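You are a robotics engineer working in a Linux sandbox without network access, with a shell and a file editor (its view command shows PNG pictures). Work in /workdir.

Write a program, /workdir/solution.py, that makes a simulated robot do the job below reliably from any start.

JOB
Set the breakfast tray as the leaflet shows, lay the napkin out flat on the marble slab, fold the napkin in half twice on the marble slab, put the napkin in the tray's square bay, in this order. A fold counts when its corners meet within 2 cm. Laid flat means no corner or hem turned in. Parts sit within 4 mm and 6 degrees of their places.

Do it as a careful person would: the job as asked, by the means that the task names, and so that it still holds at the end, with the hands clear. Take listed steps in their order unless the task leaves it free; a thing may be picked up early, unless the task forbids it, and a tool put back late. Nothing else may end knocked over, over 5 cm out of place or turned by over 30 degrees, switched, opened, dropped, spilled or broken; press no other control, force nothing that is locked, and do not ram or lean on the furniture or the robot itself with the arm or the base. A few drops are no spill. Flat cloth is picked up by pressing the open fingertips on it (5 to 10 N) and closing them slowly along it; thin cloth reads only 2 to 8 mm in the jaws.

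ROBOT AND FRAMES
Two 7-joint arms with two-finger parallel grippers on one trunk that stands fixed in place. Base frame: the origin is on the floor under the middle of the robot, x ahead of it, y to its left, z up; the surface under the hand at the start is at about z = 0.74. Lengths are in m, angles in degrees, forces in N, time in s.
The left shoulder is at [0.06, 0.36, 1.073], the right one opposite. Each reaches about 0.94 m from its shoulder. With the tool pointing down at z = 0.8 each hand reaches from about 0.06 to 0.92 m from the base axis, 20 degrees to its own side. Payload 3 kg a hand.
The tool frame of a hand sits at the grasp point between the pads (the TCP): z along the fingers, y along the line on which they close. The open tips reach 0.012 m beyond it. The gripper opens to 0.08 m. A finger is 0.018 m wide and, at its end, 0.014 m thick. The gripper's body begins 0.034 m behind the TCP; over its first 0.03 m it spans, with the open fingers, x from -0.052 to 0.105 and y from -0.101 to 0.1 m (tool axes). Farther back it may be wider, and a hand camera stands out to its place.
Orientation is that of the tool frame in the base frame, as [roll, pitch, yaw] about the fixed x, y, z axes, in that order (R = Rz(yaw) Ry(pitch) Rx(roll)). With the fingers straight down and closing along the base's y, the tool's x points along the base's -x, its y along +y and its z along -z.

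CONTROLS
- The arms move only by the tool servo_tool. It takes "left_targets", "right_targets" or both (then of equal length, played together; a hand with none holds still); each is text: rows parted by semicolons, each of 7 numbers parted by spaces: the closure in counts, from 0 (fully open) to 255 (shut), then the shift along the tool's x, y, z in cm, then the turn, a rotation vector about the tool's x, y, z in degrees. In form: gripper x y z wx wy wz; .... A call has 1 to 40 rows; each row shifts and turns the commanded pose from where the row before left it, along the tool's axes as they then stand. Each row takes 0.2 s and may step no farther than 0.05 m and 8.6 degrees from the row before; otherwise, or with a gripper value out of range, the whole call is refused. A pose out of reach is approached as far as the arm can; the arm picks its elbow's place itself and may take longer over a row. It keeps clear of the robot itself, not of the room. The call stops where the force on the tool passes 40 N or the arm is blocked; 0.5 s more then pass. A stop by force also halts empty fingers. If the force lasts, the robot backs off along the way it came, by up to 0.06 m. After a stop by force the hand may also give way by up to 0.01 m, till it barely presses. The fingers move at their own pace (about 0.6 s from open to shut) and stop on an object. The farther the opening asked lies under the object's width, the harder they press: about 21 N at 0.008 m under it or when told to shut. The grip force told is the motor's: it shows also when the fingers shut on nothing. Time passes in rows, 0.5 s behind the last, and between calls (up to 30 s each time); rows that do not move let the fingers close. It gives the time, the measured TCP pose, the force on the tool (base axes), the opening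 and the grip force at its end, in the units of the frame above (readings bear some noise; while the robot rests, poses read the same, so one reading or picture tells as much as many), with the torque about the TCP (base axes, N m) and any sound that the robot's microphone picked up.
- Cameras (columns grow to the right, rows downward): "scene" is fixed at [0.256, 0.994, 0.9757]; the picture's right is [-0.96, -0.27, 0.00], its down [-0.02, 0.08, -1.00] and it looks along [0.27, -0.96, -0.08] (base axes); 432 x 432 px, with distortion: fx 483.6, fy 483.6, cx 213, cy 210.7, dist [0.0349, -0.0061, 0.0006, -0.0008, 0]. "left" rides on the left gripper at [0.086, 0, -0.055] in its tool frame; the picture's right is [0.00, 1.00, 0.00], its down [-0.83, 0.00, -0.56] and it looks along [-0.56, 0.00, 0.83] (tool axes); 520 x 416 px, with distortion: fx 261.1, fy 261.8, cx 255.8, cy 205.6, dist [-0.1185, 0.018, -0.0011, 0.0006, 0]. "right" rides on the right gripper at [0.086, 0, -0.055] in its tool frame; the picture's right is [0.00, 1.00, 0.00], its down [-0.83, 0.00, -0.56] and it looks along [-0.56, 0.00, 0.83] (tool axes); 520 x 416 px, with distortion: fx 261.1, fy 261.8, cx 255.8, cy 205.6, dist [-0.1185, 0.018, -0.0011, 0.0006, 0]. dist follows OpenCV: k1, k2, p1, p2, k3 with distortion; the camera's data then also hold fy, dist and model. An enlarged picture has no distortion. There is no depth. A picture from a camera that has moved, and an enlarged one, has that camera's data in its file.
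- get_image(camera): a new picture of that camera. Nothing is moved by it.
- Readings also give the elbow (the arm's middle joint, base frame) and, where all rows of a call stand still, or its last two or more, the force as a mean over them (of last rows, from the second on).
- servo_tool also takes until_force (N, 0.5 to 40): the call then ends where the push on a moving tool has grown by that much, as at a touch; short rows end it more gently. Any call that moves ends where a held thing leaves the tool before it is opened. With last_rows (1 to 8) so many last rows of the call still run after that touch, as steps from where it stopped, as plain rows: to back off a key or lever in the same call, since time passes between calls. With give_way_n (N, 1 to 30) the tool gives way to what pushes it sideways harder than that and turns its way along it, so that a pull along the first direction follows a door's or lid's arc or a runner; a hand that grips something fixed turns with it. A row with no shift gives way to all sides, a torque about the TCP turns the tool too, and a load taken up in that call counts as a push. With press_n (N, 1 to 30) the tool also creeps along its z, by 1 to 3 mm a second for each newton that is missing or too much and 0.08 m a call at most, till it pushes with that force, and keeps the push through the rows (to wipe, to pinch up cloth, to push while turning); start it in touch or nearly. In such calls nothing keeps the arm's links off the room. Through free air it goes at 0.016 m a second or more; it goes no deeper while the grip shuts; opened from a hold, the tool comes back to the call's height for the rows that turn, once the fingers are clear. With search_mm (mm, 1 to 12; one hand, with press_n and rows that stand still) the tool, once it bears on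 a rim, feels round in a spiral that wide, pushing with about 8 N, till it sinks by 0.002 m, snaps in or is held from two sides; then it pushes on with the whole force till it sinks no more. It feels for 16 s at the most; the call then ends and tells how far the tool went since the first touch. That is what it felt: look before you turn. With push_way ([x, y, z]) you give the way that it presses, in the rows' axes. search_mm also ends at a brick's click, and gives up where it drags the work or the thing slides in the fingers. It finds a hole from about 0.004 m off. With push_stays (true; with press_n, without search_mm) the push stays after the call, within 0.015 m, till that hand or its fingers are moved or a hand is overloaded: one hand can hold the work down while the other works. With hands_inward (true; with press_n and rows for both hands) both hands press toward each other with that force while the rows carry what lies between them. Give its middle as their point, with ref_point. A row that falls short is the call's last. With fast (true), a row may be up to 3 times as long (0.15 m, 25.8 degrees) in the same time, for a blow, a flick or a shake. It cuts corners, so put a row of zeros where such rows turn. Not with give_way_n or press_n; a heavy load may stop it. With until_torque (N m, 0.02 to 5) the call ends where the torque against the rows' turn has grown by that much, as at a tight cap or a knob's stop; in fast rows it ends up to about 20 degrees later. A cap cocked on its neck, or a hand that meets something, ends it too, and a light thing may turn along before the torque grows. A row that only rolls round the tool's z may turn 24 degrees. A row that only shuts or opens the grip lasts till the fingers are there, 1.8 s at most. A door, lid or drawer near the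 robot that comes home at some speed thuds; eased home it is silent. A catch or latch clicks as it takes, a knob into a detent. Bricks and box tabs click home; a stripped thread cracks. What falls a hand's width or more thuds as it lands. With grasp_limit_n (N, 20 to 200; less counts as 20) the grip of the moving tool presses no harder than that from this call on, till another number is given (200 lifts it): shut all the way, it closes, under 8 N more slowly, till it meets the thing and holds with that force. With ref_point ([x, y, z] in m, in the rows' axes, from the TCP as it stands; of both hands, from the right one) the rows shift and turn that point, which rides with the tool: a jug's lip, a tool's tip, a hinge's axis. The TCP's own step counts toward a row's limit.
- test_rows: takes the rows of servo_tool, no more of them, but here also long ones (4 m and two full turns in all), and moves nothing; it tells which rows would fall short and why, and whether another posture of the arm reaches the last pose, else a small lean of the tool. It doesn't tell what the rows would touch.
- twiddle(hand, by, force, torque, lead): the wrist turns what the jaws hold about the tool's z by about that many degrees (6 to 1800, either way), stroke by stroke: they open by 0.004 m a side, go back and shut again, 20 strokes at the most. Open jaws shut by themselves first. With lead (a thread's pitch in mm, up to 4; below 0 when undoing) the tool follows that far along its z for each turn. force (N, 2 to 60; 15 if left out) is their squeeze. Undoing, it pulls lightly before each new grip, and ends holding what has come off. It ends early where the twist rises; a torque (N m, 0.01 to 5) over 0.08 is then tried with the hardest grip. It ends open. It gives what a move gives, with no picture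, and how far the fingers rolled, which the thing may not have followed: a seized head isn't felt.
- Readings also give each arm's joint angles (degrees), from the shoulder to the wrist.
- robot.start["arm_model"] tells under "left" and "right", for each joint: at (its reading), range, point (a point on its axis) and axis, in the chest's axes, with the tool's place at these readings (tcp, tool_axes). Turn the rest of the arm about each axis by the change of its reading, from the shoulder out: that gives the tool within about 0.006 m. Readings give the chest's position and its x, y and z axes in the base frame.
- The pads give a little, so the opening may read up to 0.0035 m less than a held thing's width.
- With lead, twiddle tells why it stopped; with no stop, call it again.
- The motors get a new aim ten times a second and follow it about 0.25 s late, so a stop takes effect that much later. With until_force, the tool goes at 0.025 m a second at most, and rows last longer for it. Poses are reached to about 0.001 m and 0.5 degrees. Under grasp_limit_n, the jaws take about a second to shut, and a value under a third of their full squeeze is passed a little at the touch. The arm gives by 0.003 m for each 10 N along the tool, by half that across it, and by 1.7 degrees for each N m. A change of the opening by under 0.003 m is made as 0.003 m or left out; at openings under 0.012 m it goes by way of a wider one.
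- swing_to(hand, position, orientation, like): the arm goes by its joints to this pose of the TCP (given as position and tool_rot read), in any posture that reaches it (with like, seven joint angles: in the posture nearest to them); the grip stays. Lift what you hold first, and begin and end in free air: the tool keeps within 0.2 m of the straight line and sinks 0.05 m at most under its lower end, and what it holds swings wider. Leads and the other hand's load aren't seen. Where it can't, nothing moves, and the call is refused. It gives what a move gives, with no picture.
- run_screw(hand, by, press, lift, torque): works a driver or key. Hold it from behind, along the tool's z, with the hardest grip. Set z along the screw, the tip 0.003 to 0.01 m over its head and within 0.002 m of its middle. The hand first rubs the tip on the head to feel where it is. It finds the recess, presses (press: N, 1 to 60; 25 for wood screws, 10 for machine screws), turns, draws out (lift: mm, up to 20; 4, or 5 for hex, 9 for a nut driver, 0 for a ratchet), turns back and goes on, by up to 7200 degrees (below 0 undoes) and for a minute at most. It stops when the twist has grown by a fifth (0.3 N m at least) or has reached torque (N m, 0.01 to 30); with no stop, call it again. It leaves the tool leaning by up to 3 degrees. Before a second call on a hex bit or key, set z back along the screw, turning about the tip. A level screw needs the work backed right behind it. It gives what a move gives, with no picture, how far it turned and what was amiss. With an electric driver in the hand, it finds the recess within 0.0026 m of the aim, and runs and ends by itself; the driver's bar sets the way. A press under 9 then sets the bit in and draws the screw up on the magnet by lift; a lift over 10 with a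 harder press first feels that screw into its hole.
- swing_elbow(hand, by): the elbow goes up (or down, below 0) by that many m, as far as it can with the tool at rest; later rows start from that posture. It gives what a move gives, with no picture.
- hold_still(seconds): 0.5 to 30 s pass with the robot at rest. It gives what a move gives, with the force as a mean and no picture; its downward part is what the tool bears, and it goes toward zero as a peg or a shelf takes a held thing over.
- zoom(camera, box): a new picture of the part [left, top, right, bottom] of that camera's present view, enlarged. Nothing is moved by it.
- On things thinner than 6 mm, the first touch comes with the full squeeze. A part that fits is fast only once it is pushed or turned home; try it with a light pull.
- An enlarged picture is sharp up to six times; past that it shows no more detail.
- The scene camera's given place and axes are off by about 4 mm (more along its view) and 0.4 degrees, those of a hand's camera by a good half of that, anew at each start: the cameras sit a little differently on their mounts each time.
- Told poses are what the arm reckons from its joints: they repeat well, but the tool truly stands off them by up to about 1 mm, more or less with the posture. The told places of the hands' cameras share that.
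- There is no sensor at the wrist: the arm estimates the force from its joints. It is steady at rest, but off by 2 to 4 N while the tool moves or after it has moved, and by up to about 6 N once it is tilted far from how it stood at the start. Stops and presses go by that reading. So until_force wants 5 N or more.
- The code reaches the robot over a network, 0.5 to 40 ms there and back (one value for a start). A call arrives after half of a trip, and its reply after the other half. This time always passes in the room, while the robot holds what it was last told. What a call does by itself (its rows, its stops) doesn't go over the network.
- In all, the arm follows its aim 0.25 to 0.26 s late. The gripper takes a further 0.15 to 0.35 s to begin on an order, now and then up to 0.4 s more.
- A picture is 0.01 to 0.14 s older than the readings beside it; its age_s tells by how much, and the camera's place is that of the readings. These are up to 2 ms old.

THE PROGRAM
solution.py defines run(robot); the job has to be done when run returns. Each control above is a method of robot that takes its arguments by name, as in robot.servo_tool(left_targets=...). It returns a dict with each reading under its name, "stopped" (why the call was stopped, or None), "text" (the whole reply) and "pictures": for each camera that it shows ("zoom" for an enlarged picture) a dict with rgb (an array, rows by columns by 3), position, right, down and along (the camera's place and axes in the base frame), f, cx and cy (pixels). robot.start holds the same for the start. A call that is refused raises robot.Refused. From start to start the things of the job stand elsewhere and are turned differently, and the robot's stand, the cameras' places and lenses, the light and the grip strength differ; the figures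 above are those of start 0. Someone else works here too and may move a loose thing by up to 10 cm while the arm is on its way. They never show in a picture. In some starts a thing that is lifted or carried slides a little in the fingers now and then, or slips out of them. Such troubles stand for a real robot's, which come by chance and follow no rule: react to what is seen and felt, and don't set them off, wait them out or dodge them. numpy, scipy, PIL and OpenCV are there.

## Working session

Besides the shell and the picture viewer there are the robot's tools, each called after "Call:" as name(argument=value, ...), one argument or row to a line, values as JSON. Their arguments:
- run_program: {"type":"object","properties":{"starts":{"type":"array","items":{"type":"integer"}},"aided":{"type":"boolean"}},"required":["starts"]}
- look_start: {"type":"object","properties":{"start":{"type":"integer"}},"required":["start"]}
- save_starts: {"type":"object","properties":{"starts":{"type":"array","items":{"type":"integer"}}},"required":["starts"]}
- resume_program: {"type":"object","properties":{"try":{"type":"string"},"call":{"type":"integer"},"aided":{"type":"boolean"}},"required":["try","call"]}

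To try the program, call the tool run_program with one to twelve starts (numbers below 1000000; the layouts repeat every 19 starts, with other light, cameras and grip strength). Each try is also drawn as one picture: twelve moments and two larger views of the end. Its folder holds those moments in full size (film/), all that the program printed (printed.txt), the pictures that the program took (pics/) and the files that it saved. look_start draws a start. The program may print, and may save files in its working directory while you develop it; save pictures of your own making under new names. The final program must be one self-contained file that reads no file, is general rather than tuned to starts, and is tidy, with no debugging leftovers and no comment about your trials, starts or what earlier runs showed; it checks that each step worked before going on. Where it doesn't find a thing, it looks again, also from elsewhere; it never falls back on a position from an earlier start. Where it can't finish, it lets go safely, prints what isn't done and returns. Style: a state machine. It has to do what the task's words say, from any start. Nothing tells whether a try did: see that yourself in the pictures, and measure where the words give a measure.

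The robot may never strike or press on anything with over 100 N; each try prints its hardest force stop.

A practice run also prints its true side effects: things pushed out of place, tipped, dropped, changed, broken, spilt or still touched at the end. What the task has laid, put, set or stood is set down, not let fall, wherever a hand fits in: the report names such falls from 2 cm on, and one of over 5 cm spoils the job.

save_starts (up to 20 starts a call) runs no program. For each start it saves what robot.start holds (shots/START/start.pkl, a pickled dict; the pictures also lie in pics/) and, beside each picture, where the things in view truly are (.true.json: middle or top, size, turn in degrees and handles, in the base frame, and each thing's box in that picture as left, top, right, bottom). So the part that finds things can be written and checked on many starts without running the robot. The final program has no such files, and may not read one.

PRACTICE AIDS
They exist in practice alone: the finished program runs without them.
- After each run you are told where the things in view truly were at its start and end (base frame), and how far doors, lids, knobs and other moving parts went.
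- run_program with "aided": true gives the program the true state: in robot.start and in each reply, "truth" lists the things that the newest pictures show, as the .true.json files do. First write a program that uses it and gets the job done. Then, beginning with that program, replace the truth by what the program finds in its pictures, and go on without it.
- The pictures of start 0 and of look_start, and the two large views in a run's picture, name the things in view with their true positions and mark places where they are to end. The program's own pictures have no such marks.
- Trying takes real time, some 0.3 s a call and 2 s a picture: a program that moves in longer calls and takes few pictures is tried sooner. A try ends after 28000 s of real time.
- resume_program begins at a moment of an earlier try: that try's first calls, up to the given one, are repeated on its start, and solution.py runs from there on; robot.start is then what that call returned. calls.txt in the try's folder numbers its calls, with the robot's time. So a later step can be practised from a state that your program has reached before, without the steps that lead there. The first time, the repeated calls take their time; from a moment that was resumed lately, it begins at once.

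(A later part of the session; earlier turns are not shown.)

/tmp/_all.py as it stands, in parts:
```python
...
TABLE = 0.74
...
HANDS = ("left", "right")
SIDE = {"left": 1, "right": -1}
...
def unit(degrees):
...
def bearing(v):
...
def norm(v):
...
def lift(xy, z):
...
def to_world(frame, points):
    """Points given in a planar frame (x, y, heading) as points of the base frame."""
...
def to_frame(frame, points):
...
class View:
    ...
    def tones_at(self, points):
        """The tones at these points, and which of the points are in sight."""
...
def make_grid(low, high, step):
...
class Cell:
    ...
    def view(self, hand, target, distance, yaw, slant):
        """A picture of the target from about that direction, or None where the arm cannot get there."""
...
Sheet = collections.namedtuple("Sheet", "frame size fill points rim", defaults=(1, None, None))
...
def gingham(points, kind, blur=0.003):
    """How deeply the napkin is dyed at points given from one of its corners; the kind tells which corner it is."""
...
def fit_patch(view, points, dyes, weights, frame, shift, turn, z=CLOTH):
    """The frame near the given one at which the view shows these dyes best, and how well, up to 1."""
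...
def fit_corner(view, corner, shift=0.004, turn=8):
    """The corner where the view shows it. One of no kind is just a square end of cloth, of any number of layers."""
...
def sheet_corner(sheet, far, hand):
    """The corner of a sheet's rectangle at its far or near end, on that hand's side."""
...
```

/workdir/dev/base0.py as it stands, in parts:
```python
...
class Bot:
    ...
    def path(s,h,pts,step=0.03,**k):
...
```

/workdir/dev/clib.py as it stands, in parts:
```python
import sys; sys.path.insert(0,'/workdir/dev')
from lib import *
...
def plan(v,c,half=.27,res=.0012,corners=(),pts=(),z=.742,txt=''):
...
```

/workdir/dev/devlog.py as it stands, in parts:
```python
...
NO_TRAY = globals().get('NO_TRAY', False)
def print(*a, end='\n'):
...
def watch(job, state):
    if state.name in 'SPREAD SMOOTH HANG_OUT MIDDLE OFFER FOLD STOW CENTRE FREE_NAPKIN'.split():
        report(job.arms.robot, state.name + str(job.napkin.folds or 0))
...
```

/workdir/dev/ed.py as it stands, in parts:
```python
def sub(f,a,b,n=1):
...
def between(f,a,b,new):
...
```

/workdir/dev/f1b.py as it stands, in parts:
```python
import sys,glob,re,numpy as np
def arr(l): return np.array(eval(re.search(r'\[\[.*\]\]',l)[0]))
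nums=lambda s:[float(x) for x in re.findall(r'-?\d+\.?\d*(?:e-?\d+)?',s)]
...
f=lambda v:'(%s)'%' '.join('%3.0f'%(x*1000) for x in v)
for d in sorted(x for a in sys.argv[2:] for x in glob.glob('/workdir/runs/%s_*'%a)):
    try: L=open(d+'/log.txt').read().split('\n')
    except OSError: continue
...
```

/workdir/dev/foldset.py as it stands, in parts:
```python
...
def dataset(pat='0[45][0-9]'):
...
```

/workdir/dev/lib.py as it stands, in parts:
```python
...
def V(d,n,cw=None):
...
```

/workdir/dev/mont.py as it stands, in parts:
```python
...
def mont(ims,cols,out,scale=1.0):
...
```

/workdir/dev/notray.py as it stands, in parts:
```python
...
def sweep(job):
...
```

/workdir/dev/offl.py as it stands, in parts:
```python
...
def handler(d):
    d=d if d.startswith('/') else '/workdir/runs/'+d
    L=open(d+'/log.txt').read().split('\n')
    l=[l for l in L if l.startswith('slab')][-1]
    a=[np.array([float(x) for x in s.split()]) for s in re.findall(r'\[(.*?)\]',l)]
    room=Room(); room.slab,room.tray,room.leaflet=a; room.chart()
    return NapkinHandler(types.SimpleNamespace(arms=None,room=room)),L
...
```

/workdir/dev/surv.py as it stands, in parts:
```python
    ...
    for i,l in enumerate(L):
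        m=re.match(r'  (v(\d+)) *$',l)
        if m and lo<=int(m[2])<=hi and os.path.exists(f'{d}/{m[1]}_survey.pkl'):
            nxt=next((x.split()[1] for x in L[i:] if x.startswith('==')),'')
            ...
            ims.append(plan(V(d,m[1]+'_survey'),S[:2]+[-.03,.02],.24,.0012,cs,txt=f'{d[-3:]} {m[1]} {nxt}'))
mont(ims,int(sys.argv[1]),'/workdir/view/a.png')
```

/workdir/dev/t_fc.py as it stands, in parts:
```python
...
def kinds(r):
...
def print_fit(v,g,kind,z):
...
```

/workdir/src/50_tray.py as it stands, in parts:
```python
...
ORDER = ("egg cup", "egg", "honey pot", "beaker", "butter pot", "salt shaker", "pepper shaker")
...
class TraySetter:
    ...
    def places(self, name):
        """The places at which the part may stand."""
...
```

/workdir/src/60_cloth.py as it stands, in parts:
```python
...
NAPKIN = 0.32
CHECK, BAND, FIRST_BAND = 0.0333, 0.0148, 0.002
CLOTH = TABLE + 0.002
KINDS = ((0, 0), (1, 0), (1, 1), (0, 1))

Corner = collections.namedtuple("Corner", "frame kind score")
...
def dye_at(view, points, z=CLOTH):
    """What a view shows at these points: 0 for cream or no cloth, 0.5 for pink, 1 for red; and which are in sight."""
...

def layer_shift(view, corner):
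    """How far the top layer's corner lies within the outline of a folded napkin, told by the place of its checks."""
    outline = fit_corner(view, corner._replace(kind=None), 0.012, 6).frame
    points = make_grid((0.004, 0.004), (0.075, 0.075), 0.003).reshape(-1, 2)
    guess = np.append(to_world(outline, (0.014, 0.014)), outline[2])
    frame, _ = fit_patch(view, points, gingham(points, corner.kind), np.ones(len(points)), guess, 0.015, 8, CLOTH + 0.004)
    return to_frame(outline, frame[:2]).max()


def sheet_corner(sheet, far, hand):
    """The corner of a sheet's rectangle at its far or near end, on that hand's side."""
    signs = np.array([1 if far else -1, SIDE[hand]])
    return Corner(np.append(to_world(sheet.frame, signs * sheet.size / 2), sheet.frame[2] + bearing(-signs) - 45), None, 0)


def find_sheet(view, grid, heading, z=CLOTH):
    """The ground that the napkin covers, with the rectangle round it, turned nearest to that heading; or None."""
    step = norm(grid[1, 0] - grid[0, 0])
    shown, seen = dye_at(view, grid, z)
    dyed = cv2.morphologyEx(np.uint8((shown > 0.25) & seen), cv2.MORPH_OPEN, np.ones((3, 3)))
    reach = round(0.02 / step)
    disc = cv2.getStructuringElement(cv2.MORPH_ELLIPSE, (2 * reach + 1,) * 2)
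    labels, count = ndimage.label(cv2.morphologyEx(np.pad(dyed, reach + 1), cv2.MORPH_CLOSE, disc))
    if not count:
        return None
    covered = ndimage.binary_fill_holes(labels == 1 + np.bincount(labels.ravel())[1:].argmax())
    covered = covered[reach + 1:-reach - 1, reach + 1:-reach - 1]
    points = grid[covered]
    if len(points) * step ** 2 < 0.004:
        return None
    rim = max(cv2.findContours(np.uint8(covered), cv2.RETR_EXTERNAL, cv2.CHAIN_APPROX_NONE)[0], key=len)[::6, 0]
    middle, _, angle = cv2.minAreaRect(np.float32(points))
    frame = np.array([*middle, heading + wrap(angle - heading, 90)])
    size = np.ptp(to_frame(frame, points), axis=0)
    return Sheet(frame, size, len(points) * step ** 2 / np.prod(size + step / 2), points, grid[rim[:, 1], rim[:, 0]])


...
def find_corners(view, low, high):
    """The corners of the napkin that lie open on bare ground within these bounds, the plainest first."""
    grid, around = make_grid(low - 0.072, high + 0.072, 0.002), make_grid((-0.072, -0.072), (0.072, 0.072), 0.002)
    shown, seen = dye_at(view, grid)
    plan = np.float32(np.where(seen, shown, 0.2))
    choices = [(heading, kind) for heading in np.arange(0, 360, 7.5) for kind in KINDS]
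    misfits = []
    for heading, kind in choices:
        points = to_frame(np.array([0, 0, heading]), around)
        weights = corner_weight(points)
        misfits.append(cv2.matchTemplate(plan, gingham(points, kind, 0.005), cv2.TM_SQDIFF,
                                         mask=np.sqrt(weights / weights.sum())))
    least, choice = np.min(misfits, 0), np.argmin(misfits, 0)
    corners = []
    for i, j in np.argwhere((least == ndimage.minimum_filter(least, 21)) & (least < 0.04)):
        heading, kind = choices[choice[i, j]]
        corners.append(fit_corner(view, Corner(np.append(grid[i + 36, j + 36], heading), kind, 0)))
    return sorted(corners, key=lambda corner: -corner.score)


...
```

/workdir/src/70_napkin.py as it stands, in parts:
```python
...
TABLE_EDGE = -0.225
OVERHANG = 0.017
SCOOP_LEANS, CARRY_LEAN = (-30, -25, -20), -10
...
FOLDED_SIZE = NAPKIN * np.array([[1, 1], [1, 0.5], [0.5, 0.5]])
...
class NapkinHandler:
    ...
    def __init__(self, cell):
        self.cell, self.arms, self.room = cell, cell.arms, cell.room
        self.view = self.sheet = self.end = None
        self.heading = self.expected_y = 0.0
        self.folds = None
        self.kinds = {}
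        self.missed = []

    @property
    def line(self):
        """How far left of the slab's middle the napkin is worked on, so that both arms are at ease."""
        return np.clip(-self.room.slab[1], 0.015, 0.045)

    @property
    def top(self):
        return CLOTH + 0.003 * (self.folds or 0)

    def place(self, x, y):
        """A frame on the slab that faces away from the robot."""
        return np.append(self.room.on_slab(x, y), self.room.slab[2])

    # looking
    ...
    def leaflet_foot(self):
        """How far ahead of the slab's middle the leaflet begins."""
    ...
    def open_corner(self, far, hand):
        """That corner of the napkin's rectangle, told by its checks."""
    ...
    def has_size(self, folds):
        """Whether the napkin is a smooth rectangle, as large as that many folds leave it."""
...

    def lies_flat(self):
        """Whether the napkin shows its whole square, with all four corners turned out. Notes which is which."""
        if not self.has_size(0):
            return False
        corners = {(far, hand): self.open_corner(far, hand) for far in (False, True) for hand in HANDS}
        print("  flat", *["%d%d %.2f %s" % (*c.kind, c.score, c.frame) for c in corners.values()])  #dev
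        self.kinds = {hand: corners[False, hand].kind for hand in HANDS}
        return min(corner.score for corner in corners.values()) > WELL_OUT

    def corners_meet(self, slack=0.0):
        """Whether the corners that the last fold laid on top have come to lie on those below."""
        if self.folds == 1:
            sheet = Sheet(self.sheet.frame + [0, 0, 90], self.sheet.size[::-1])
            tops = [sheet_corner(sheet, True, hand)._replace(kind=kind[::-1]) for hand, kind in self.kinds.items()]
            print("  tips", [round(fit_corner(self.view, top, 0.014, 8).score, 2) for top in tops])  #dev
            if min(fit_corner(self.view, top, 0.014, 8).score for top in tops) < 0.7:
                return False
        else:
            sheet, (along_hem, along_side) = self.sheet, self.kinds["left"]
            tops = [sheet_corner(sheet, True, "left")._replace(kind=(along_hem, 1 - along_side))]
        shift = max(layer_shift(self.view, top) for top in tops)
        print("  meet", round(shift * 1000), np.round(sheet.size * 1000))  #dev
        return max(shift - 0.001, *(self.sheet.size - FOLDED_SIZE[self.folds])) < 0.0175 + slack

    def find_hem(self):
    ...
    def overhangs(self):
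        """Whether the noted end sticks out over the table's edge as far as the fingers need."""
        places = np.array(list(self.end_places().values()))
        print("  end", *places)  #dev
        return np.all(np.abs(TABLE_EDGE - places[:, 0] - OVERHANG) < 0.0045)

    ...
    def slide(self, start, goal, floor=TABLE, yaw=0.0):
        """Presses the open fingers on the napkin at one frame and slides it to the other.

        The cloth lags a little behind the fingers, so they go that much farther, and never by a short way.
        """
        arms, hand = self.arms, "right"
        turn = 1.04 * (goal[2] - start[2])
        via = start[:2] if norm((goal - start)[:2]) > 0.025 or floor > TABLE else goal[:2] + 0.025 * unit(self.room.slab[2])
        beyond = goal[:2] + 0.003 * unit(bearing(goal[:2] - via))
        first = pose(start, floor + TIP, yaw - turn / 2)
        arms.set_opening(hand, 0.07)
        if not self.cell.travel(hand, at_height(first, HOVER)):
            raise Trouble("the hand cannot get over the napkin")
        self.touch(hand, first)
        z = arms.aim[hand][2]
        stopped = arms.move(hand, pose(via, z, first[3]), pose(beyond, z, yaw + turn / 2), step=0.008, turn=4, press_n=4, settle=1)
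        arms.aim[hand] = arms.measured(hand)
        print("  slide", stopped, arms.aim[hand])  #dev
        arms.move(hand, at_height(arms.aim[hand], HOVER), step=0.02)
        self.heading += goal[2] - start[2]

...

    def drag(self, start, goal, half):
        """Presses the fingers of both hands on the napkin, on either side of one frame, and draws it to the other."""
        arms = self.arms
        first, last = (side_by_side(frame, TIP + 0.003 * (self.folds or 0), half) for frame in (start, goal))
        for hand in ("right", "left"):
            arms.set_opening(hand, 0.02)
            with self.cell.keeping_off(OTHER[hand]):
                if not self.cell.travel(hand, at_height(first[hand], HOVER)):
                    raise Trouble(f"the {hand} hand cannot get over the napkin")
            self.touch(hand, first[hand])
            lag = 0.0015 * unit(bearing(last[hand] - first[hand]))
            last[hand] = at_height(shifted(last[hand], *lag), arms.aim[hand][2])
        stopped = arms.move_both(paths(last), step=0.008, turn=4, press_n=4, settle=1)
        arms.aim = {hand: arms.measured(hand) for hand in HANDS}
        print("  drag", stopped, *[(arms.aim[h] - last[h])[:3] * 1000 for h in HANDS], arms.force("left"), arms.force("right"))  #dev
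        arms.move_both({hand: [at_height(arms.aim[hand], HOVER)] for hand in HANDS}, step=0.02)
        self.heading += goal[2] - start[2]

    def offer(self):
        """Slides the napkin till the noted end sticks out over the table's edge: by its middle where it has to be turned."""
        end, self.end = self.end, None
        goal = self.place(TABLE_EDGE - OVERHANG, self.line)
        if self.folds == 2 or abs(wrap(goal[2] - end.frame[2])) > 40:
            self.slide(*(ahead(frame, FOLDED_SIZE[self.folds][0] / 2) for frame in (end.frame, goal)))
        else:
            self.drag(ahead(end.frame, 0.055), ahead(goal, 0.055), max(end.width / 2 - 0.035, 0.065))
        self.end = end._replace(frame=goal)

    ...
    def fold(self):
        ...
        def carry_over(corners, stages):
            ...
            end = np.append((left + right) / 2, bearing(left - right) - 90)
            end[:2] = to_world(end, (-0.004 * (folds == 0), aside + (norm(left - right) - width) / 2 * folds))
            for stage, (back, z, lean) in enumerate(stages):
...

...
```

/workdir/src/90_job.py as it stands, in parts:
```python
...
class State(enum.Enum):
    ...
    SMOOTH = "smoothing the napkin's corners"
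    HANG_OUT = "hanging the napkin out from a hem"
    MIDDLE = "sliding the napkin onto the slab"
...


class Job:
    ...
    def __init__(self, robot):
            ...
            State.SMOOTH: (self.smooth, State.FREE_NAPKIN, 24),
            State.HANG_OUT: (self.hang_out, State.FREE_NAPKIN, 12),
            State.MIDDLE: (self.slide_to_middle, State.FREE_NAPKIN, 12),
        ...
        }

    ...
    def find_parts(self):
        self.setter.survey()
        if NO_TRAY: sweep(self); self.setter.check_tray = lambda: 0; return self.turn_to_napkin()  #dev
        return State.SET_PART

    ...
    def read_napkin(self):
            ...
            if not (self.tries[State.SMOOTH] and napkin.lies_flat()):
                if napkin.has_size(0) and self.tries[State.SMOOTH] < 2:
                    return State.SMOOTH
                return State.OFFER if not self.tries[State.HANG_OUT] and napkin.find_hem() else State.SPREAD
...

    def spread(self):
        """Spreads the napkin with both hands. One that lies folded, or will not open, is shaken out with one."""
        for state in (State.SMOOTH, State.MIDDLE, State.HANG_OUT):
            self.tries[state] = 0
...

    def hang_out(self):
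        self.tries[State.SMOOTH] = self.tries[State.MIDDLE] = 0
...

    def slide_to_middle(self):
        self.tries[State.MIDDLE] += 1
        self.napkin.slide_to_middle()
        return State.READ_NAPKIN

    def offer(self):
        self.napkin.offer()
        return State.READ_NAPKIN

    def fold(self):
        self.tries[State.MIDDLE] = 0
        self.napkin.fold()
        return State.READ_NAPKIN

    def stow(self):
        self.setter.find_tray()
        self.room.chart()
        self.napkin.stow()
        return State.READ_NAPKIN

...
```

```bash
cd /workdir && cat > /tmp/a.py <<'E'
import sys; sys.path.insert(0,'/workdir/dev')
from clib import *
import re
ims=[]
for d in ['053_start191','053_start201','054_start202','054_start207','056_start202','056_start208']:
    d='/workdir/runs/'+d
    L=open(d+'/log.txt').read().split('\n')
    S=[np.array([float(x) for x in re.search(r'\[(.*?)\]',l).group(1).split()]) for l in L if l.startswith('slab')][0]
    vs=[(i,m[1]) for i,l in enumerate(L) for m in [re.match(r'  (v(\d+)) *$',l)] if m and os.path.exists(f'{d}/{m[1]}_survey.pkl')]
    i=[i for i,l in enumerate(L) if l.startswith('== HANG')][0]
    j=[k for k,l in enumerate(L) if l.startswith('== SPREAD') and k>i][0]
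    for k,v in [x for x in vs if x[0]<i][-2:-1]+[x for x in vs if x[0]<j][-1:]:
        T=np.array(eval(re.search(r'\[\[.*\]\]',[l for l in L[:k] if l.startswith('NAP')][-1])[0]))
        ims.append(plan(V(d,v+'_survey'),S[:2]+[-.05,.02],.2,.0009,pts=T[:,:2],txt=f'{d[-12:]} {v}'))
        print(d[-12:],v,L[k+1][:100].replace('array',''),np.round((T[np.argsort(T[:,0])]-[*S[:2],.74])*1000).astype(int).tolist())
mont(ims,4,'/workdir/view/a.png')
E
python3 /tmp/a.py
```

```text
053_start191 v08   sheet (([-0.0375, -0.0122, -5.1398]), ([0.3125, 0.3263]), np.float64(0.931)) [[-200, -153, 1], [-169, 166, 1], [100, 135, 12], [107, -167, 19]]
053_start191 v22   sheet (([-0.0552,  0.0448,  1.8917]), ([0.3077, 0.3339]), np.float64(0.89)) [[-209, 198, 1], [-200, -116, 1], [77, -113, 8], [102, 201, 1]]
053_start201 v11   sheet (([  0.0091,   0.0172, -10.5827]), ([0.3215, 0.3236]), np.float64(0.934)) [[-174, -109, 1], [-111, 204, 1], [117, -170, 10], [155, 109, 1]]
053_start201 v23   sheet (([-0.0369,  0.0412, -0.1408]), ([0.3232, 0.3271]), np.float64(0.946)) [[-198, -117, 1], [-193, 204, 1], [105, 173, 1], [106, -125, 14]]
054_start202 v07   sheet (([0.0096, 0.0025, 5.9107]), ([0.3219, 0.3232]), np.float64(0.939)) [[-164, 145, 1], [-133, -173, 1], [111, -122, 19], [147, 173, 10]]
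054_start202 v19   sheet (([-0.0301,  0.0466,  0.6637]), ([0.2957, 0.3316]), np.float64(0.938)) [[-181, 199, 1], [-181, -115, 1], [110, 202, 10], [121, -110, 1]]
054_start207 v07   sheet (([-0.084 ,  0.0086, -1.7745]), ([0.2875, 0.3152]), np.float64(0.861)) [[-240, 170, -1], [-238, -148, -8], [-17, -148, 14], [68, 136, 3]]
054_start207 v19   sheet (([-0.0323,  0.011 ,  1.6644]), ([0.3028, 0.3314]), np.float64(0.911)) [[-184, 169, 6], [-181, -144, 1], [97, -155, 1], [112, 149, 1]]
056_start202 v09   sheet (([ 0.0061, -0.0115,  3.8785]), ([0.3252, 0.3251]), np.float64(0.939)) [[-166, 137, 1], [-137, -181, 1], [154, 153, 9], [158, -162, 26]]
056_start202 v21   sheet (([-0.0345,  0.0475,  0.    ]), ([0.3 , 0.33]), np.float64(0.936)) [[-188, -110, 1], [-186, 201, 1], [113, -118, 5], [114, 198, 9]]
056_start208 v05   sheet (([-0.0229,  0.0339,  0.8315]), ([0.3036, 0.3136]), np.float64(0.921)) [[-166, 191, 2], [-165, -125, 1], [83, 182, 6], [109, -110, 4]]
056_start208 v17   sheet (([-0.049 ,  0.0175,  0.825 ]), ([0.2997, 0.3345]), np.float64(0.934)) [[-202, 174, 1], [-199, -141, 1], [90, -135, 21], [91, 171, 7]]
```

View /workdir/view/a.png

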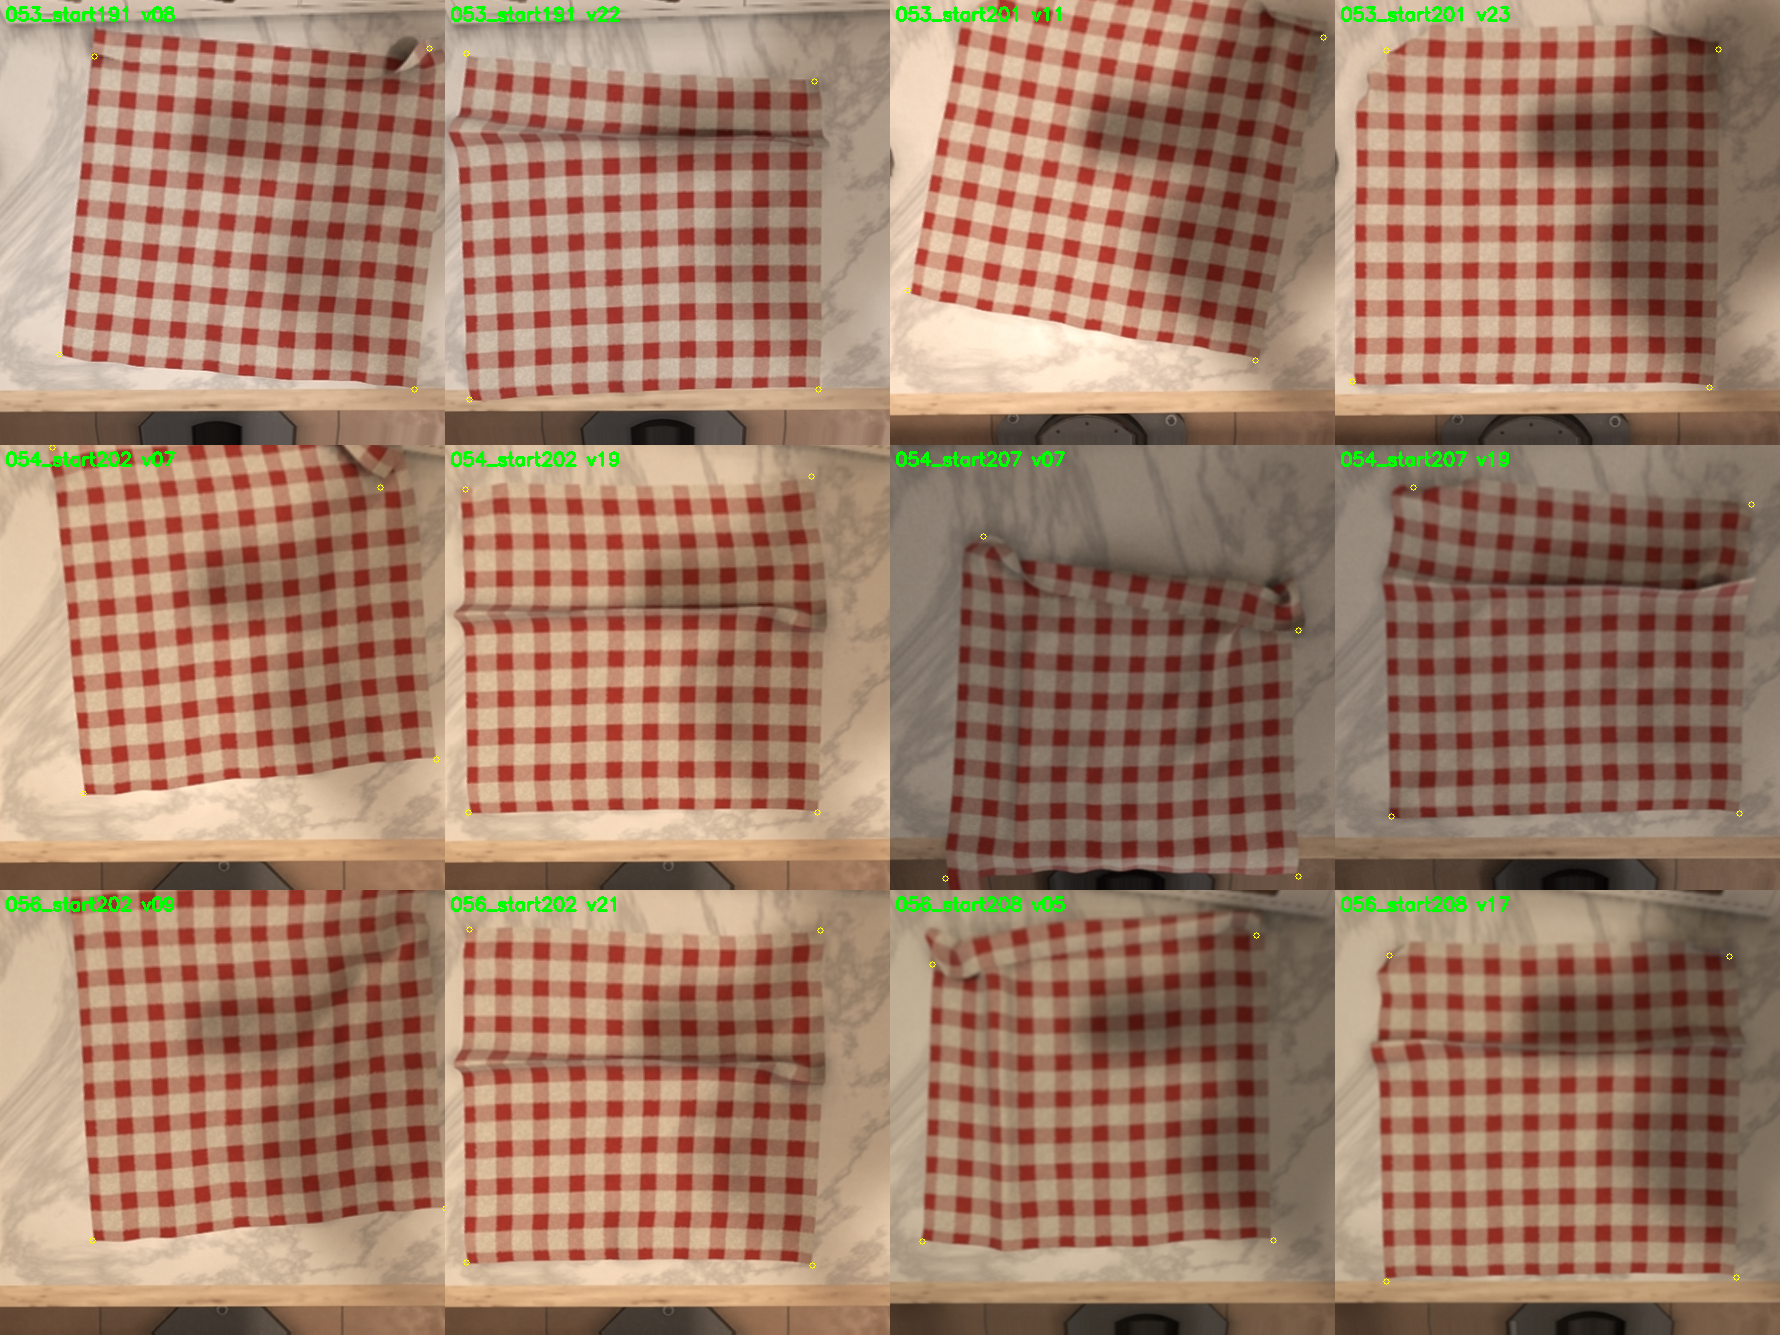

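```bash
cd /workdir && cat > /tmp/a.py <<'E'
import sys; sys.path.insert(0,'/workdir/dev')
from t_fc import *
seen=set()
for r in dataset():
    if r['tag'] in ('FOLD2','STOW2') and (r['d'],r['tag'],str(r['T'])) not in seen and r['d'].split('/')[-1]>'053':
        seen.add((r['d'],r['tag'],str(r['T'])))
        v=V(r['d'],r['v']); S=r['S']; sh=r['sheet']; T=r['T']; k=kinds(r)
        if r['tag']=='FOLD2' or '056' in r['d']: sheet=Sheet(np.append(to_world(S,sh[:2]),sh[2]),np.array(sh[3:5]))
        else: sheet=Sheet(np.append(to_world(S,sh[:2]),sh[2]+90),np.array(sh[3:5][::-1]))
        kd=(k[0][0],1-k[0][1])
        g=sheet_corner(sheet,True,'left'); o=fit_corner(v,g,.012,6)
        f,s=print_fit(v,o,kd,.746)
        pts=make_grid((.006,.006),(.135,.135),.004).reshape(-1,2)
        f2,s2=fit_patch(v,pts,gingham(pts,kd,.005),np.ones(len(pts)),f,.004,4,.746)
        D=T[:,None]-T
        print(r['d'][-12:],r['tag'],'gap %3.0f out %.2f print %.2f face %.2f off %-11s'%(norm(D).max()*1000,o.score,s,s2,np.round(to_frame(o.frame,f[:2])*1000)),np.round(sheet.size*1000))
E
python3 /tmp/a.py | sort -k4 -n
```

```text
056_start208 STOW2 gap   6 out 0.84 print 0.87 face 0.85 off [8. 1.]     [166. 171.]
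054_start192 FOLD2 gap   7 out 0.85 print 0.86 face 0.89 off [7. 2.]     [166. 165.]
053_start191 STOW2 gap   8 out 0.84 print 0.87 face 0.83 off [3. 6.]     [171. 170.]
053_start196 STOW2 gap   8 out 0.86 print 0.89 face 0.85 off [6. 6.]     [168. 172.]
053_start197 FOLD2 gap   8 out 0.84 print 0.89 face 0.89 off [5. 5.]     [161. 166.]
054_start205 STOW2 gap   8 out 0.83 print 0.86 face 0.87 off [2. 8.]     [169. 167.]
056_start208 FOLD2 gap   8 out 0.82 print 0.81 face 0.85 off [6. 2.]     [162. 168.]
053_start191 FOLD2 gap   9 out 0.82 print 0.84 face 0.86 off [4. 6.]     [164. 167.]
053_start196 FOLD2 gap   9 out 0.85 print 0.87 face 0.89 off [8. 4.]     [166. 168.]
054_start199 FOLD2 gap   9 out 0.87 print 0.89 face 0.88 off [10. -0.]   [164. 165.]
056_start202 FOLD2 gap   9 out 0.83 print 0.86 face 0.88 off [6. 2.]     [162. 170.]
056_start202 STOW2 gap   9 out 0.84 print 0.88 face 0.85 off [4. 5.]     [168. 171.]
054_start208 STOW2 gap  10 out 0.87 print 0.86 face 0.85 off [8. 7.]     [166. 170.]
056_start195 STOW2 gap  10 out 0.84 print 0.88 face 0.83 off [8. 2.]     [168. 170.]
056_start204 FOLD2 gap  10 out 0.87 print 0.87 face 0.89 off [10.  2.]   [164. 169.]
056_start206 FOLD2 gap  10 out 0.85 print 0.89 face 0.90 off [6. 3.]     [164. 166.]
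056_start206 STOW2 gap  10 out 0.86 print 0.92 face 0.87 off [6. 3.]     [192. 190.]
054_start191 FOLD2 gap  11 out 0.83 print 0.88 face 0.88 off [7. 5.]     [164. 166.]
054_start191 STOW2 gap  11 out 0.84 print 0.91 face 0.86 off [5. 7.]     [168. 170.]
054_start199 STOW2 gap  11 out 0.87 print 0.91 face 0.88 off [13.  1.]   [170. 165.]
056_start197 FOLD2 gap  11 out 0.86 print 0.89 face 0.86 off [8. 4.]     [160. 166.]
056_start197 STOW2 gap  11 out 0.87 print 0.91 face 0.85 off [11.  3.]   [167. 167.]
056_start198 FOLD2 gap  11 out 0.89 print 0.90 face 0.85 off [15. -0.]   [162. 165.]
053_start194 FOLD2 gap  12 out 0.87 print 0.87 face 0.83 off [12.  8.]   [163. 167.]
053_start195 FOLD2 gap  12 out 0.86 print 0.90 face 0.90 off [7. 9.]     [164. 171.]
054_start205 FOLD2 gap  12 out 0.82 print 0.85 face 0.82 off [1. 8.]     [162. 164.]
056_start195 FOLD2 gap  12 out 0.84 print 0.84 face 0.83 off [8. 0.]     [166. 167.]
054_start193 FOLD2 gap  13 out 0.86 print 0.77 face 0.84 off [10.  0.]   [162. 167.]
054_start194 FOLD2 gap  13 out 0.87 print 0.88 face 0.88 off [11. -1.]   [165. 165.]
054_start200 STOW2 gap  13 out 0.85 print 0.94 face 0.88 off [7. 6.]     [166. 170.]
054_start208 FOLD2 gap  13 out 0.84 print 0.83 face 0.86 off [5. 4.]     [163. 169.]
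056_start204 STOW2 gap  13 out 0.88 print 0.89 face 0.87 off [15.  2.]   [168. 168.]
054_start190 STOW2 gap  15 out 0.84 print 0.90 face 0.88 off [3. 5.]     [167. 173.]
054_start200 FOLD2 gap  15 out 0.85 print 0.92 face 0.91 off [6. 8.]     [162. 170.]
053_start195 STOW2 gap  16 out 0.86 print 0.92 face 0.87 off [ 8. 18.]   [174. 176.]
054_start193 STOW2 gap  16 out 0.82 print 0.86 face 0.85 off [13.  6.]   [170. 168.]
054_start207 FOLD2 gap  16 out 0.83 print 0.84 face 0.85 off [5. 2.]     [162. 174.]
054_start207 STOW2 gap  16 out 0.84 print 0.87 face 0.84 off [3. 6.]     [168. 177.]
053_start193 STOW2 gap  17 out 0.84 print 0.85 face 0.81 off [ 1. 17.]   [171. 174.]
053_start197 STOW2 gap  17 out 0.81 print 0.91 face 0.87 off [16.  6.]   [171. 168.]
054_start190 FOLD2 gap  17 out 0.84 print 0.88 face 0.88 off [5. 5.]     [160. 172.]
054_start194 STOW2 gap  17 out 0.88 print 0.90 face 0.87 off [12.  2.]   [171. 165.]
056_start198 STOW2 gap  18 out 0.88 print 0.92 face 0.88 off [20.  1.]   [171. 166.]
053_start198 FOLD2 gap  20 out 0.90 print 0.87 face 0.88 off [19. -2.]   [162. 171.]
053_start201 STOW2 gap  23 out 0.77 print 0.75 face 0.85 off [16. 23.]   [172. 204.]
056_start194 FOLD2 gap  23 out 0.84 print 0.88 face 0.88 off [ 5. 20.]   [164. 178.]
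053_start193 FOLD2 gap  24 out 0.83 print 0.81 face 0.85 off [ 2. 14.]   [163. 172.]
053_start194 STOW2 gap  24 out 0.87 print 0.90 face 0.86 off [19. 13.]   [177. 172.]
053_start198 STOW2 gap  25 out 0.87 print 0.90 face 0.87 off [19. -0.]   [184. 168.]
053_start200 FOLD2 gap  27 out 0.86 print 0.70 face 0.82 off [14.  9.]   [168. 169.]
054_start202 FOLD2 gap  28 out 0.84 print 0.86 face 0.90 off [3. 5.]     [165. 180.]
053_start201 FOLD2 gap  29 out 0.83 print 0.85 face 0.83 off [ 4. 20.]   [164. 169.]
053_start200 STOW2 gap  34 out 0.87 print 0.58 face 0.80 off [24.  3.]   [186. 186.]
054_start202 STOW2 gap  36 out 0.86 print 0.87 face 0.74 off [13.  5.]   [169. 183.]
053_start192 STOW2 gap 188 out 0.86 print 0.80 face -0.73 off [ 3. 29.]   [168. 174.]
053_start192 FOLD2 gap 192 out 0.86 print 0.79 face -0.88 off [ 2. 30.]   [165. 174.]
056_start201 FOLD2 gap 194 out 0.79 print 0.68 face -0.38 off [ 5. 19.]   [166. 167.]
056_start190 FOLD2 gap 195 out 0.83 print 0.77 face -0.54 off [ 6. 18.]   [166. 168.]
053_start205 FOLD2 gap 200 out 0.82 print 0.85 face -0.45 off [ 3. 19.]   [165. 167.]
053_start205 STOW2 gap 201 out 0.83 print 0.89 face -0.50 off [ 3. 21.]   [174. 167.]
056_start196 FOLD2 gap 201 out 0.84 print 0.83 face 0.08 off [ 6. 20.]   [164. 169.]
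```

```bash
cd /workdir && cat > dev/f2.py <<'E'
import sys,glob,re,numpy as np
def arr(l): return np.array(eval(re.search(r'\[\[.*\]\]',l)[0]))
f=lambda v:'(%s)'%' '.join('%3.0f'%(x*1000) for x in v)
R=[]
for d in sorted(x for a in sys.argv[1:] for x in glob.glob('/workdir/runs/%s_*'%a)):
    try: L=open(d+'/log.txt').read().split('\n')
    except OSError: continue
    ks=[i for i,l in enumerate(L) if l.startswith('NAP STOW2 [[')]
    if not ks: continue
    k=ks[0]; last=lambda p:arr([l for l in L[:k] if l.startswith(p)][-1])
    K,F,O,S=last('NAP k1'),last('NAP FOLD2'),last('NAP OFFER2'),arr(L[k])
    o=np.argsort(-K[:,2]); top,bot=o[:2],o[2:]
    # within the held pair the outer one (top after folding) was the lower layer of the strip
    K1=arr([l for l in L[:k] if l.startswith('NAP k1')][-2]); held1=set(np.argsort(-K1[:,2])[:2])
    t_in=[i for i in top if i in held1]; t_out=[i for i in top if i not in held1]; b_in=[i for i in bot if i in held1]; b_out=[i for i in bot if i not in held1]
    if len(t_in)!=1: continue
    order=[b_in[0],t_in[0],t_out[0]]
    rot=lambda v:np.array([v[1],-v[0]])
    row=[(F[i]-F[b_out[0]])[:2] for i in order]+[rot((S[i]-S[b_out[0]])[:2]) for i in order]
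    R.append(row); print(d[-12:],'fold',*map(f,row[:3]),' bay',*map(f,row[3:]))
R=np.array(R); print('mean',*map(f,R.mean(0))); print('sd  ',*map(f,R.std(0)))
E
python3 dev/f2.py 054 056
```

```text
054_start190 fold (  3   0) ( -9   9) ( -5   5)  bay (  2  -1) ( -8  10) ( -4   8)
054_start191 fold (  5   1) (  9  -4) (  4  -8)  bay (  3   2) (  7  -4) (  4  -7)
054_start192 fold (  2   5) (  3  -2) ( -1  -1)  bay (  1   5) (  2  -1) ( -3  -2)
054_start193 fold (  5   1) (  1  -4) ( -6  -5)  bay (  3   2) ( -5  -5) (-10  -6)
054_start194 fold ( -2   1) (  9  -5) (  0  -5)  bay ( -2  -0) (  7  -5) ( -8  -7)
054_start199 fold ( -1  -6) ( -1  -4) ( -7   1)  bay ( -1  -7) ( -1  -4) (-10  -1)
054_start200 fold ( -1  -2) (  2  -8) ( -2 -14)  bay (  0  -1) (  3  -7) ( -1 -11)
054_start202 fold (  4 -21) (  2 -22) ( -2   6)  bay (  3 -21) (  2 -22) (-11  11)
054_start205 fold (  3   0) (  2   1) (  6 -10)  bay (  2  -0) (  1   2) (  3  -6)
054_start207 fold (  4  -4) ( -3  10) ( -1   7)  bay (  1  -2) ( -7  12) ( -5  11)
054_start208 fold (  4  -4) ( 10  -1) (  7  -3)  bay (  2  -4) (  5  -2) ( -3  -3)
056_start195 fold (  2  -4) (  6  -8) (  6  -7)  bay (  1  -2) (  5  -6) (  3  -6)
056_start197 fold (  0  -2) ( -2  -4) ( -8  -7)  bay (  0  -2) ( -1  -3) (-10  -4)
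056_start198 fold ( -3   1) (  0   0) (-11   2)  bay ( -4   1) ( -1   1) (-18   4)
056_start202 fold (  6  -3) ( -1   3) (  1   2)  bay (  3  -0) ( -4   5) ( -3   5)
056_start204 fold ( -3   6) ( -2   5) ( -9   4)  bay ( -2   7) ( -2   6) (-12   5)
056_start206 fold ( -2   5) ( -1   5) ( -7   0)  bay ( -1   6) ( -1   5) ( -6   1)
056_start208 fold (  3   1) (  6   1) (  6   0)  bay (  1   2) (  0   2) ( -1   3)
mean (  2  -1) (  2  -2) ( -2  -2) (  1  -1) (  0  -1) ( -5  -0)
sd   (  3   6) (  5   7) (  6   6) (  2   6) (  4   7) (  6   6)
```

```bash
cd /workdir && cat > /tmp/e.py <<'E'
import sys; sys.path.insert(0,'/workdir/dev')
from ed import *
f='60_cloth.py'
between(f,'def layer_shift','def sheet_corner','''def layer_shift(view, corner):
    """How far the top layer's corner lies within the outline of a folded napkin, told by the place of its checks.

    Endless where the checks do not run on evenly from there, as where a flap lies on them.
    """
    outline = fit_corner(view, corner._replace(kind=None), 0.012, 6).frame
    tip, face = (make_grid((0.004, 0.004), (side, side), side / 25).reshape(-1, 2) for side in (0.075, 0.135))
    guess = np.append(to_world(outline, (0.014, 0.014)), outline[2])
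    frame, _ = fit_patch(view, tip, gingham(tip, corner.kind), np.ones(len(tip)), guess, 0.015, 8, CLOTH + 0.004)
    _, evenness = fit_patch(view, face, gingham(face, corner.kind, 0.005), np.ones(len(face)), frame, 0.004, 4, CLOTH + 0.004)
    print("  even", round(evenness, 2))  #dev
    return to_frame(outline, frame[:2]).max() if evenness > 0.45 else np.inf


''')
sub(f,'''    shown, seen = dye_at(view, grid, z)
    dyed = cv2.morphologyEx(np.uint8((shown > 0.25) & seen), cv2.MORPH_OPEN, np.ones((3, 3)))
''','''    shown, seen = dye_at(view, grid)
    dyed, light = (shown > 0.25) & seen, view.tones_at(lift(grid, CLOTH))[0][..., 2]
    if dyed.any():
        dyed &= light > np.median(light[dyed]) - DEEP_SHADE
    dyed = cv2.morphologyEx(np.uint8(dyed), cv2.MORPH_OPEN, np.ones((3, 3)))
''')
sub(f,'def find_sheet(view, grid, heading, z=CLOTH):','def find_sheet(view, grid, heading):')
sub(f,'CLOTH = TABLE + 0.002\n','CLOTH = TABLE + 0.002\nDEEP_SHADE = 1.25\n')
f='70_napkin.py'
sub(f,'OVERHANG = 0.017','OVERHANG = 0.017')
sub(f,'''    def place(self, x, y):''','''    @property
    def brink(self):
        """Where an end has to lie for the fingers to get under it. Of two loose layers, the lower one may be shorter."""
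        return TABLE_EDGE - OVERHANG - 0.006 * (self.folds == 1)

    def place(self, x, y):''')
sub(f,'np.abs(TABLE_EDGE - places[:, 0] - OVERHANG) < 0.0045','np.abs(places[:, 0] - self.brink) < 0.0045')
sub(f,'goal = self.place(TABLE_EDGE - OVERHANG, self.line)','goal = self.place(self.brink, self.line)')
sub(f,'''        print("  meet", round(shift * 1000), np.round(sheet.size * 1000))  #dev
        return max(shift - 0.001, *(self.sheet.size - FOLDED_SIZE[self.folds])) < 0.0175 + slack
''','''        print("  meet", np.round(shift * 1000), np.round(sheet.size * 1000))  #dev
        return max(shift - 0.005, *(self.sheet.size - 1.025 * FOLDED_SIZE[self.folds])) < 0.0135 + slack
''')
sub(f,'(-0.004 * (folds == 0), aside','((-0.004, 0.002)[folds], aside')
between(f,'    def slide_to_middle','    def drag','''    def slide_to_middle(self):
        """Slides the napkin onto the slab, as near to its middle as the leaflet allows.

        The fingers take it by the part that goes ahead, for cloth that is pushed buckles.
        """
        sheet = self.sheet
        goal = self.place(min(self.leaflet_foot() - 0.006, 0.14) - sheet.size[0] / 2, self.line)
        lead = unit(bearing(to_frame(sheet.frame, goal[:2]))) * np.maximum(sheet.size / 2 - 0.06, 0)
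        self.slide(*(np.append(to_world(frame, lead), frame[2]) for frame in (sheet.frame, goal)))

    def turn_side_near(self):
        """Turns a napkin that has a side hem turned in, so that the other side faces the robot."""
        sheet = self.sheet
        side = max(HANDS, key=lambda hand: sum(self.open_corner(far, hand).score for far in (False, True)))
        goal = self.place(TABLE_EDGE + 0.045 + sheet.size[1] / 2, self.line)
        self.slide(sheet.frame, goal + [0, 0, 90 * SIDE[side]])
        self.heading = self.room.slab[2]

''')
sub(f,'''        via = start[:2] if norm((goal - start)[:2]) > 0.025 or floor > TABLE else goal[:2] + 0.025 * unit(self.room.slab[2])
''','''        direct = norm((goal - start)[:2]) > 0.025 or self.folds != 2 or floor > TABLE
        via = start[:2] if direct else goal[:2] + 0.025 * unit(self.room.slab[2])
''')
sub(f,'''    def lies_flat(self):''','''    def is_narrow(self):
        """Whether the napkin lies open but for a strip along one of its sides."""
        length, width = self.sheet.size
        return self.sheet.fill > 0.86 and length > NAPKIN - 0.004 and 0.25 < width < NAPKIN - 0.006

    def lies_flat(self):''')
f='90_job.py'
sub(f,'''    HANG_OUT = "hanging''','''    TURN = "turning the napkin on the slab"
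    HANG_OUT = "hanging''')
sub(f,'''            State.HANG_OUT: (self.hang''','''            State.TURN: (self.turn, State.FREE_NAPKIN, 24),
            State.HANG_OUT: (self.hang''')
sub(f,'''                if napkin.has_size(0) and self.tries[State.SMOOTH] < 2:
''','''                if self.tries[State.TURN]:
                    return State.SPREAD
                if napkin.is_narrow():
                    return State.TURN
                if napkin.has_size(0) and self.tries[State.SMOOTH] < 2:
''')
sub(f,'for state in (State.SMOOTH, State.MIDDLE, State.HANG_OUT):','for state in (State.SMOOTH, State.MIDDLE, State.TURN, State.HANG_OUT):')
sub(f,'''    def hang_out(self):''','''    def turn(self):
        self.tries[State.TURN] += 1
        self.napkin.turn_side_near()
        return State.READ_NAPKIN

    def hang_out(self):''')
sub(f,'if NO_TRAY: sweep(self); self.setter.check_tray = lambda: 0; return','if NO_TRAY: sweep(self); self.setter.check_tray = lambda: 0; self.setter.seated = dict.fromkeys(ORDER); return')
E
python3 /tmp/e.py; sed -i "s/'SPREAD SMOOTH HANG_OUT/'SPREAD SMOOTH TURN HANG_OUT/" dev/devlog.py; grep -n "seated" src/50_tray.py | head; cat dev/mkh.py dev/x_job.py; cat dev/bases.txt | tail -3; grep -n "find_sheet" src/*.py
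python3 - <<'E'
import glob,re
for d in sorted(glob.glob('/workdir/runs/05[346]_*')):
    try: L=open(d+'/log.txt').read().split('\n')
    except: continue
    out=[]
    for i,l in enumerate(L):
        if l.startswith('PAIRS SPREAD') :
            s=next((x for x in L[i:] if x.startswith('  sheet (')),None)
            if s:
                v=[float(x) for x in re.findall(r'-?\d+\.\d*(?:e-?\d+)?',s.replace('float64',''))]
                j=L.index(s,i); nx=[x.split()[1][:2] for x in L[j:] if x.startswith('==') and 'READ' not in x][:3]
                if v[5]>.8: out.append('%.0fx%.0f/%.2f>%s'%(v[3]*1000,v[4]*1000,v[5],''.join(nx)))
    print(d[-12:],*out)
E
```

```text
22:        self.seated = []
58:        """Finds every part that is not yet seated, looking on from elsewhere while one is missing or in doubt.
63:        wanted = [name for name in SHAPES if name not in self.seated]
91:        """Finds the tray anew, and takes the seated parts along with it."""
93:        bodies = [SHAPES[name].body(*room.parts[name]) for name in self.seated] if shift < 0.01 else []
94:        edges = tray_edges(0.003 if shift < 0.01 else 0.008, self.seated)
102:        for name in self.seated:
117:        """Looks the tray over and keeps as seated only those parts that stand in their seats."""
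121:        doubtful = list(self.seated)
126:        if "egg" in self.seated and "egg" not in doubtful:
import re,glob,numpy as np
T=[]
for d in ['015_start5','015_start6','016_start14','015_start4','015_start12','015_start13']+[l.strip() for l in open('/workdir/dev/bases.txt')]:
    L=open(f'/workdir/runs/{d}/log.txt').read(); A=lambda s:[float(x) for x in s.split()]
    m=re.findall(r'\[(.*?)\]',re.search(r'^slab.*',L,re.M)[0]); e=dict(name=d,slab=A(m[0]),tray=A(m[1]),leaflet=A(m[2]))
    for h in ('left','right'): e[h]=[A(x) for x in re.findall(r'\[(.*?)\]',re.search(f'^calib {h}.*',L,re.M)[0])]
    import json; e['cam']=json.load(open(f'/workdir/runs/{d}/pics/000_scene.json'))['position']
    T.append(e)
open('/workdir/dev/h.py','w').write('BASES = '+repr(T)+'''
def harness(robot):
    if 'left_position' not in robot.start or 'left_joint angles' not in robot.start:
        robot.start = robot.hold_still(seconds=0.5)
    cell = Cell(robot); a, r = cell.arms, cell.room
    for h in HANDS:
        if a.reading[h + '_gripper_force'] > 5: a.closure[h] = 255
    _SC['p'] = p = robot.get_image(camera='scene')['pictures']['scene']
    e = min(BASES, key=lambda e: norm(np.subtract(e['cam'], p['position'])))
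    r.slab, r.tray, r.leaflet = (np.array(e[k]) for k in ('slab', 'tray', 'leaflet')); _SC['S'] = r.slab
    for h in HANDS: a.correction[h], a.white[h] = map(np.array, e[h])
    for n, (x, y, _) in WELLS.items(): r.parts[n] = (lift(to_world(r.tray, [x, y]), TRAY_FLOOR), UP)
    r.chart(); print('BASE', e['name'], r.slab, r.leaflet)
    return cell, NapkinHandler(cell)
''')
def run(robot):
    cell, n = harness(robot); job = Job(robot); job.cell, job.arms, job.room, job.napkin = cell, cell.arms, cell.room, n
    job.setter = TraySetter(cell); job.setter.find_tray = lambda: 0
    job.smoothed = True; n.folds = globals().get('FOLDS'); n.heading = globals().get('HEADING', 0.0)
    state, k = State.READ_NAPKIN, 0
    while state not in (State.LAST_CHECK, State.FREE_NAPKIN) and k < globals().get('STEPS', 22):
        k += 1; step, after, _ = job.states[state]; job.visits[state] += 1
        print('==', state.name, job.arms.reading['clock']); before = state
        try:
            state = step(); watch(job, before)
        except Trouble as t:
            print('Trouble', t); state = after
        if state is State.SPREAD and not globals().get('MAY_SPREAD'): break
    print('END', state)
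src/60_cloth.py:86:def find_sheet(view, grid, heading):
src/70_napkin.py:117:            self.sheet = find_sheet(self.view, self.ground(), self.heading)
src/90_job.py:135:        sheet = find_sheet(above, self.napkin.ground(), 0)
053_start190 324x327/0.86>OFHAFR
053_start191 314x325/0.93>SMOFHA 327x326/0.97>SMOFFO
053_start192 325x326/0.95>SMOFFO
053_start193 325x324/0.95>SMOFFO
053_start194 324x323/0.96>SMOFOF
053_start195
053_start196 326x327/0.95>SMOFFO
053_start197 326x323/0.95>SMOFFO
053_start198
053_start200
053_start201 324x284/0.92>SMOFHA 325x322/0.92>SMOFHA 325x326/0.96>SMOFFO
053_start205 291x320/0.86>OFHAMI
054_start190 290x320/0.89>SMOFFO 327x327/0.96>SMOFFO
054_start191 327x325/0.96>SMMIOF
054_start192
054_start193 327x322/0.95>SMOFFO
054_start194 324x323/0.94>SMOFFO
054_start199 324x326/0.95>SMOFFO
054_start200 326x324/0.95>SMOFFO
054_start202 319x326/0.93>SMOFHA 325x327/0.96>SMOFFO
054_start203 324x293/0.86>OFHASM 324x324/0.94>SMSMSM 325x323/0.95>SMSMSM 332x316/0.89>SMSM 330x324/0.93>SM
054_start205 277x320/0.85>SMOFFO 327x327/0.96>SMOFFO
054_start207 309x319/0.85>OFOFHA 325x327/0.96>SMOFFO
054_start208 306x318/0.87>SMSMOF 327x328/0.95>SMOFFO
056_start190 326x330/0.93>SMSMSM 326x325/0.95>SMSMFR
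056_start194 325x324/0.93>SMOFFO 327x323/0.96>SMOFFO
056_start195 324x296/0.94>SMSMOF 327x298/0.97>SMSMOF 325x297/0.95>SMSMOF 327x301/0.96>SMSMOF 319x321/0.94>SMSMOF
056_start196 324x326/0.96>SMOFFO 191x187/0.83>SMOFFO 330x325/0.95>SMOFFO
056_start197 324x324/0.96>SMOFFO
056_start198 323x324/0.94>SMOFFO
056_start201 350x277/0.83>SMOFFO 327x325/0.95>SMOFFO 256x316/0.84>OFMIOF
056_start202 322x327/0.93>SMSMOF 325x326/0.96>SMOFFO
056_start203 326x292/0.88>SMSMSM 328x315/0.91>SMSMSM 326x301/0.94>SMSMSM 328x304/0.95>SMSMSM 326x301/0.92>SMSMSM 325x303/0.97>SMSMSM 325x314/0.91>SMSMSM 328x325/0.95>SMOF
056_start204 325x328/0.96>SMOFFO
056_start206 325x323/0.97>SMOFFO
056_start208 304x314/0.92>OFHAMI 326x326/0.96>SMOFFO
```

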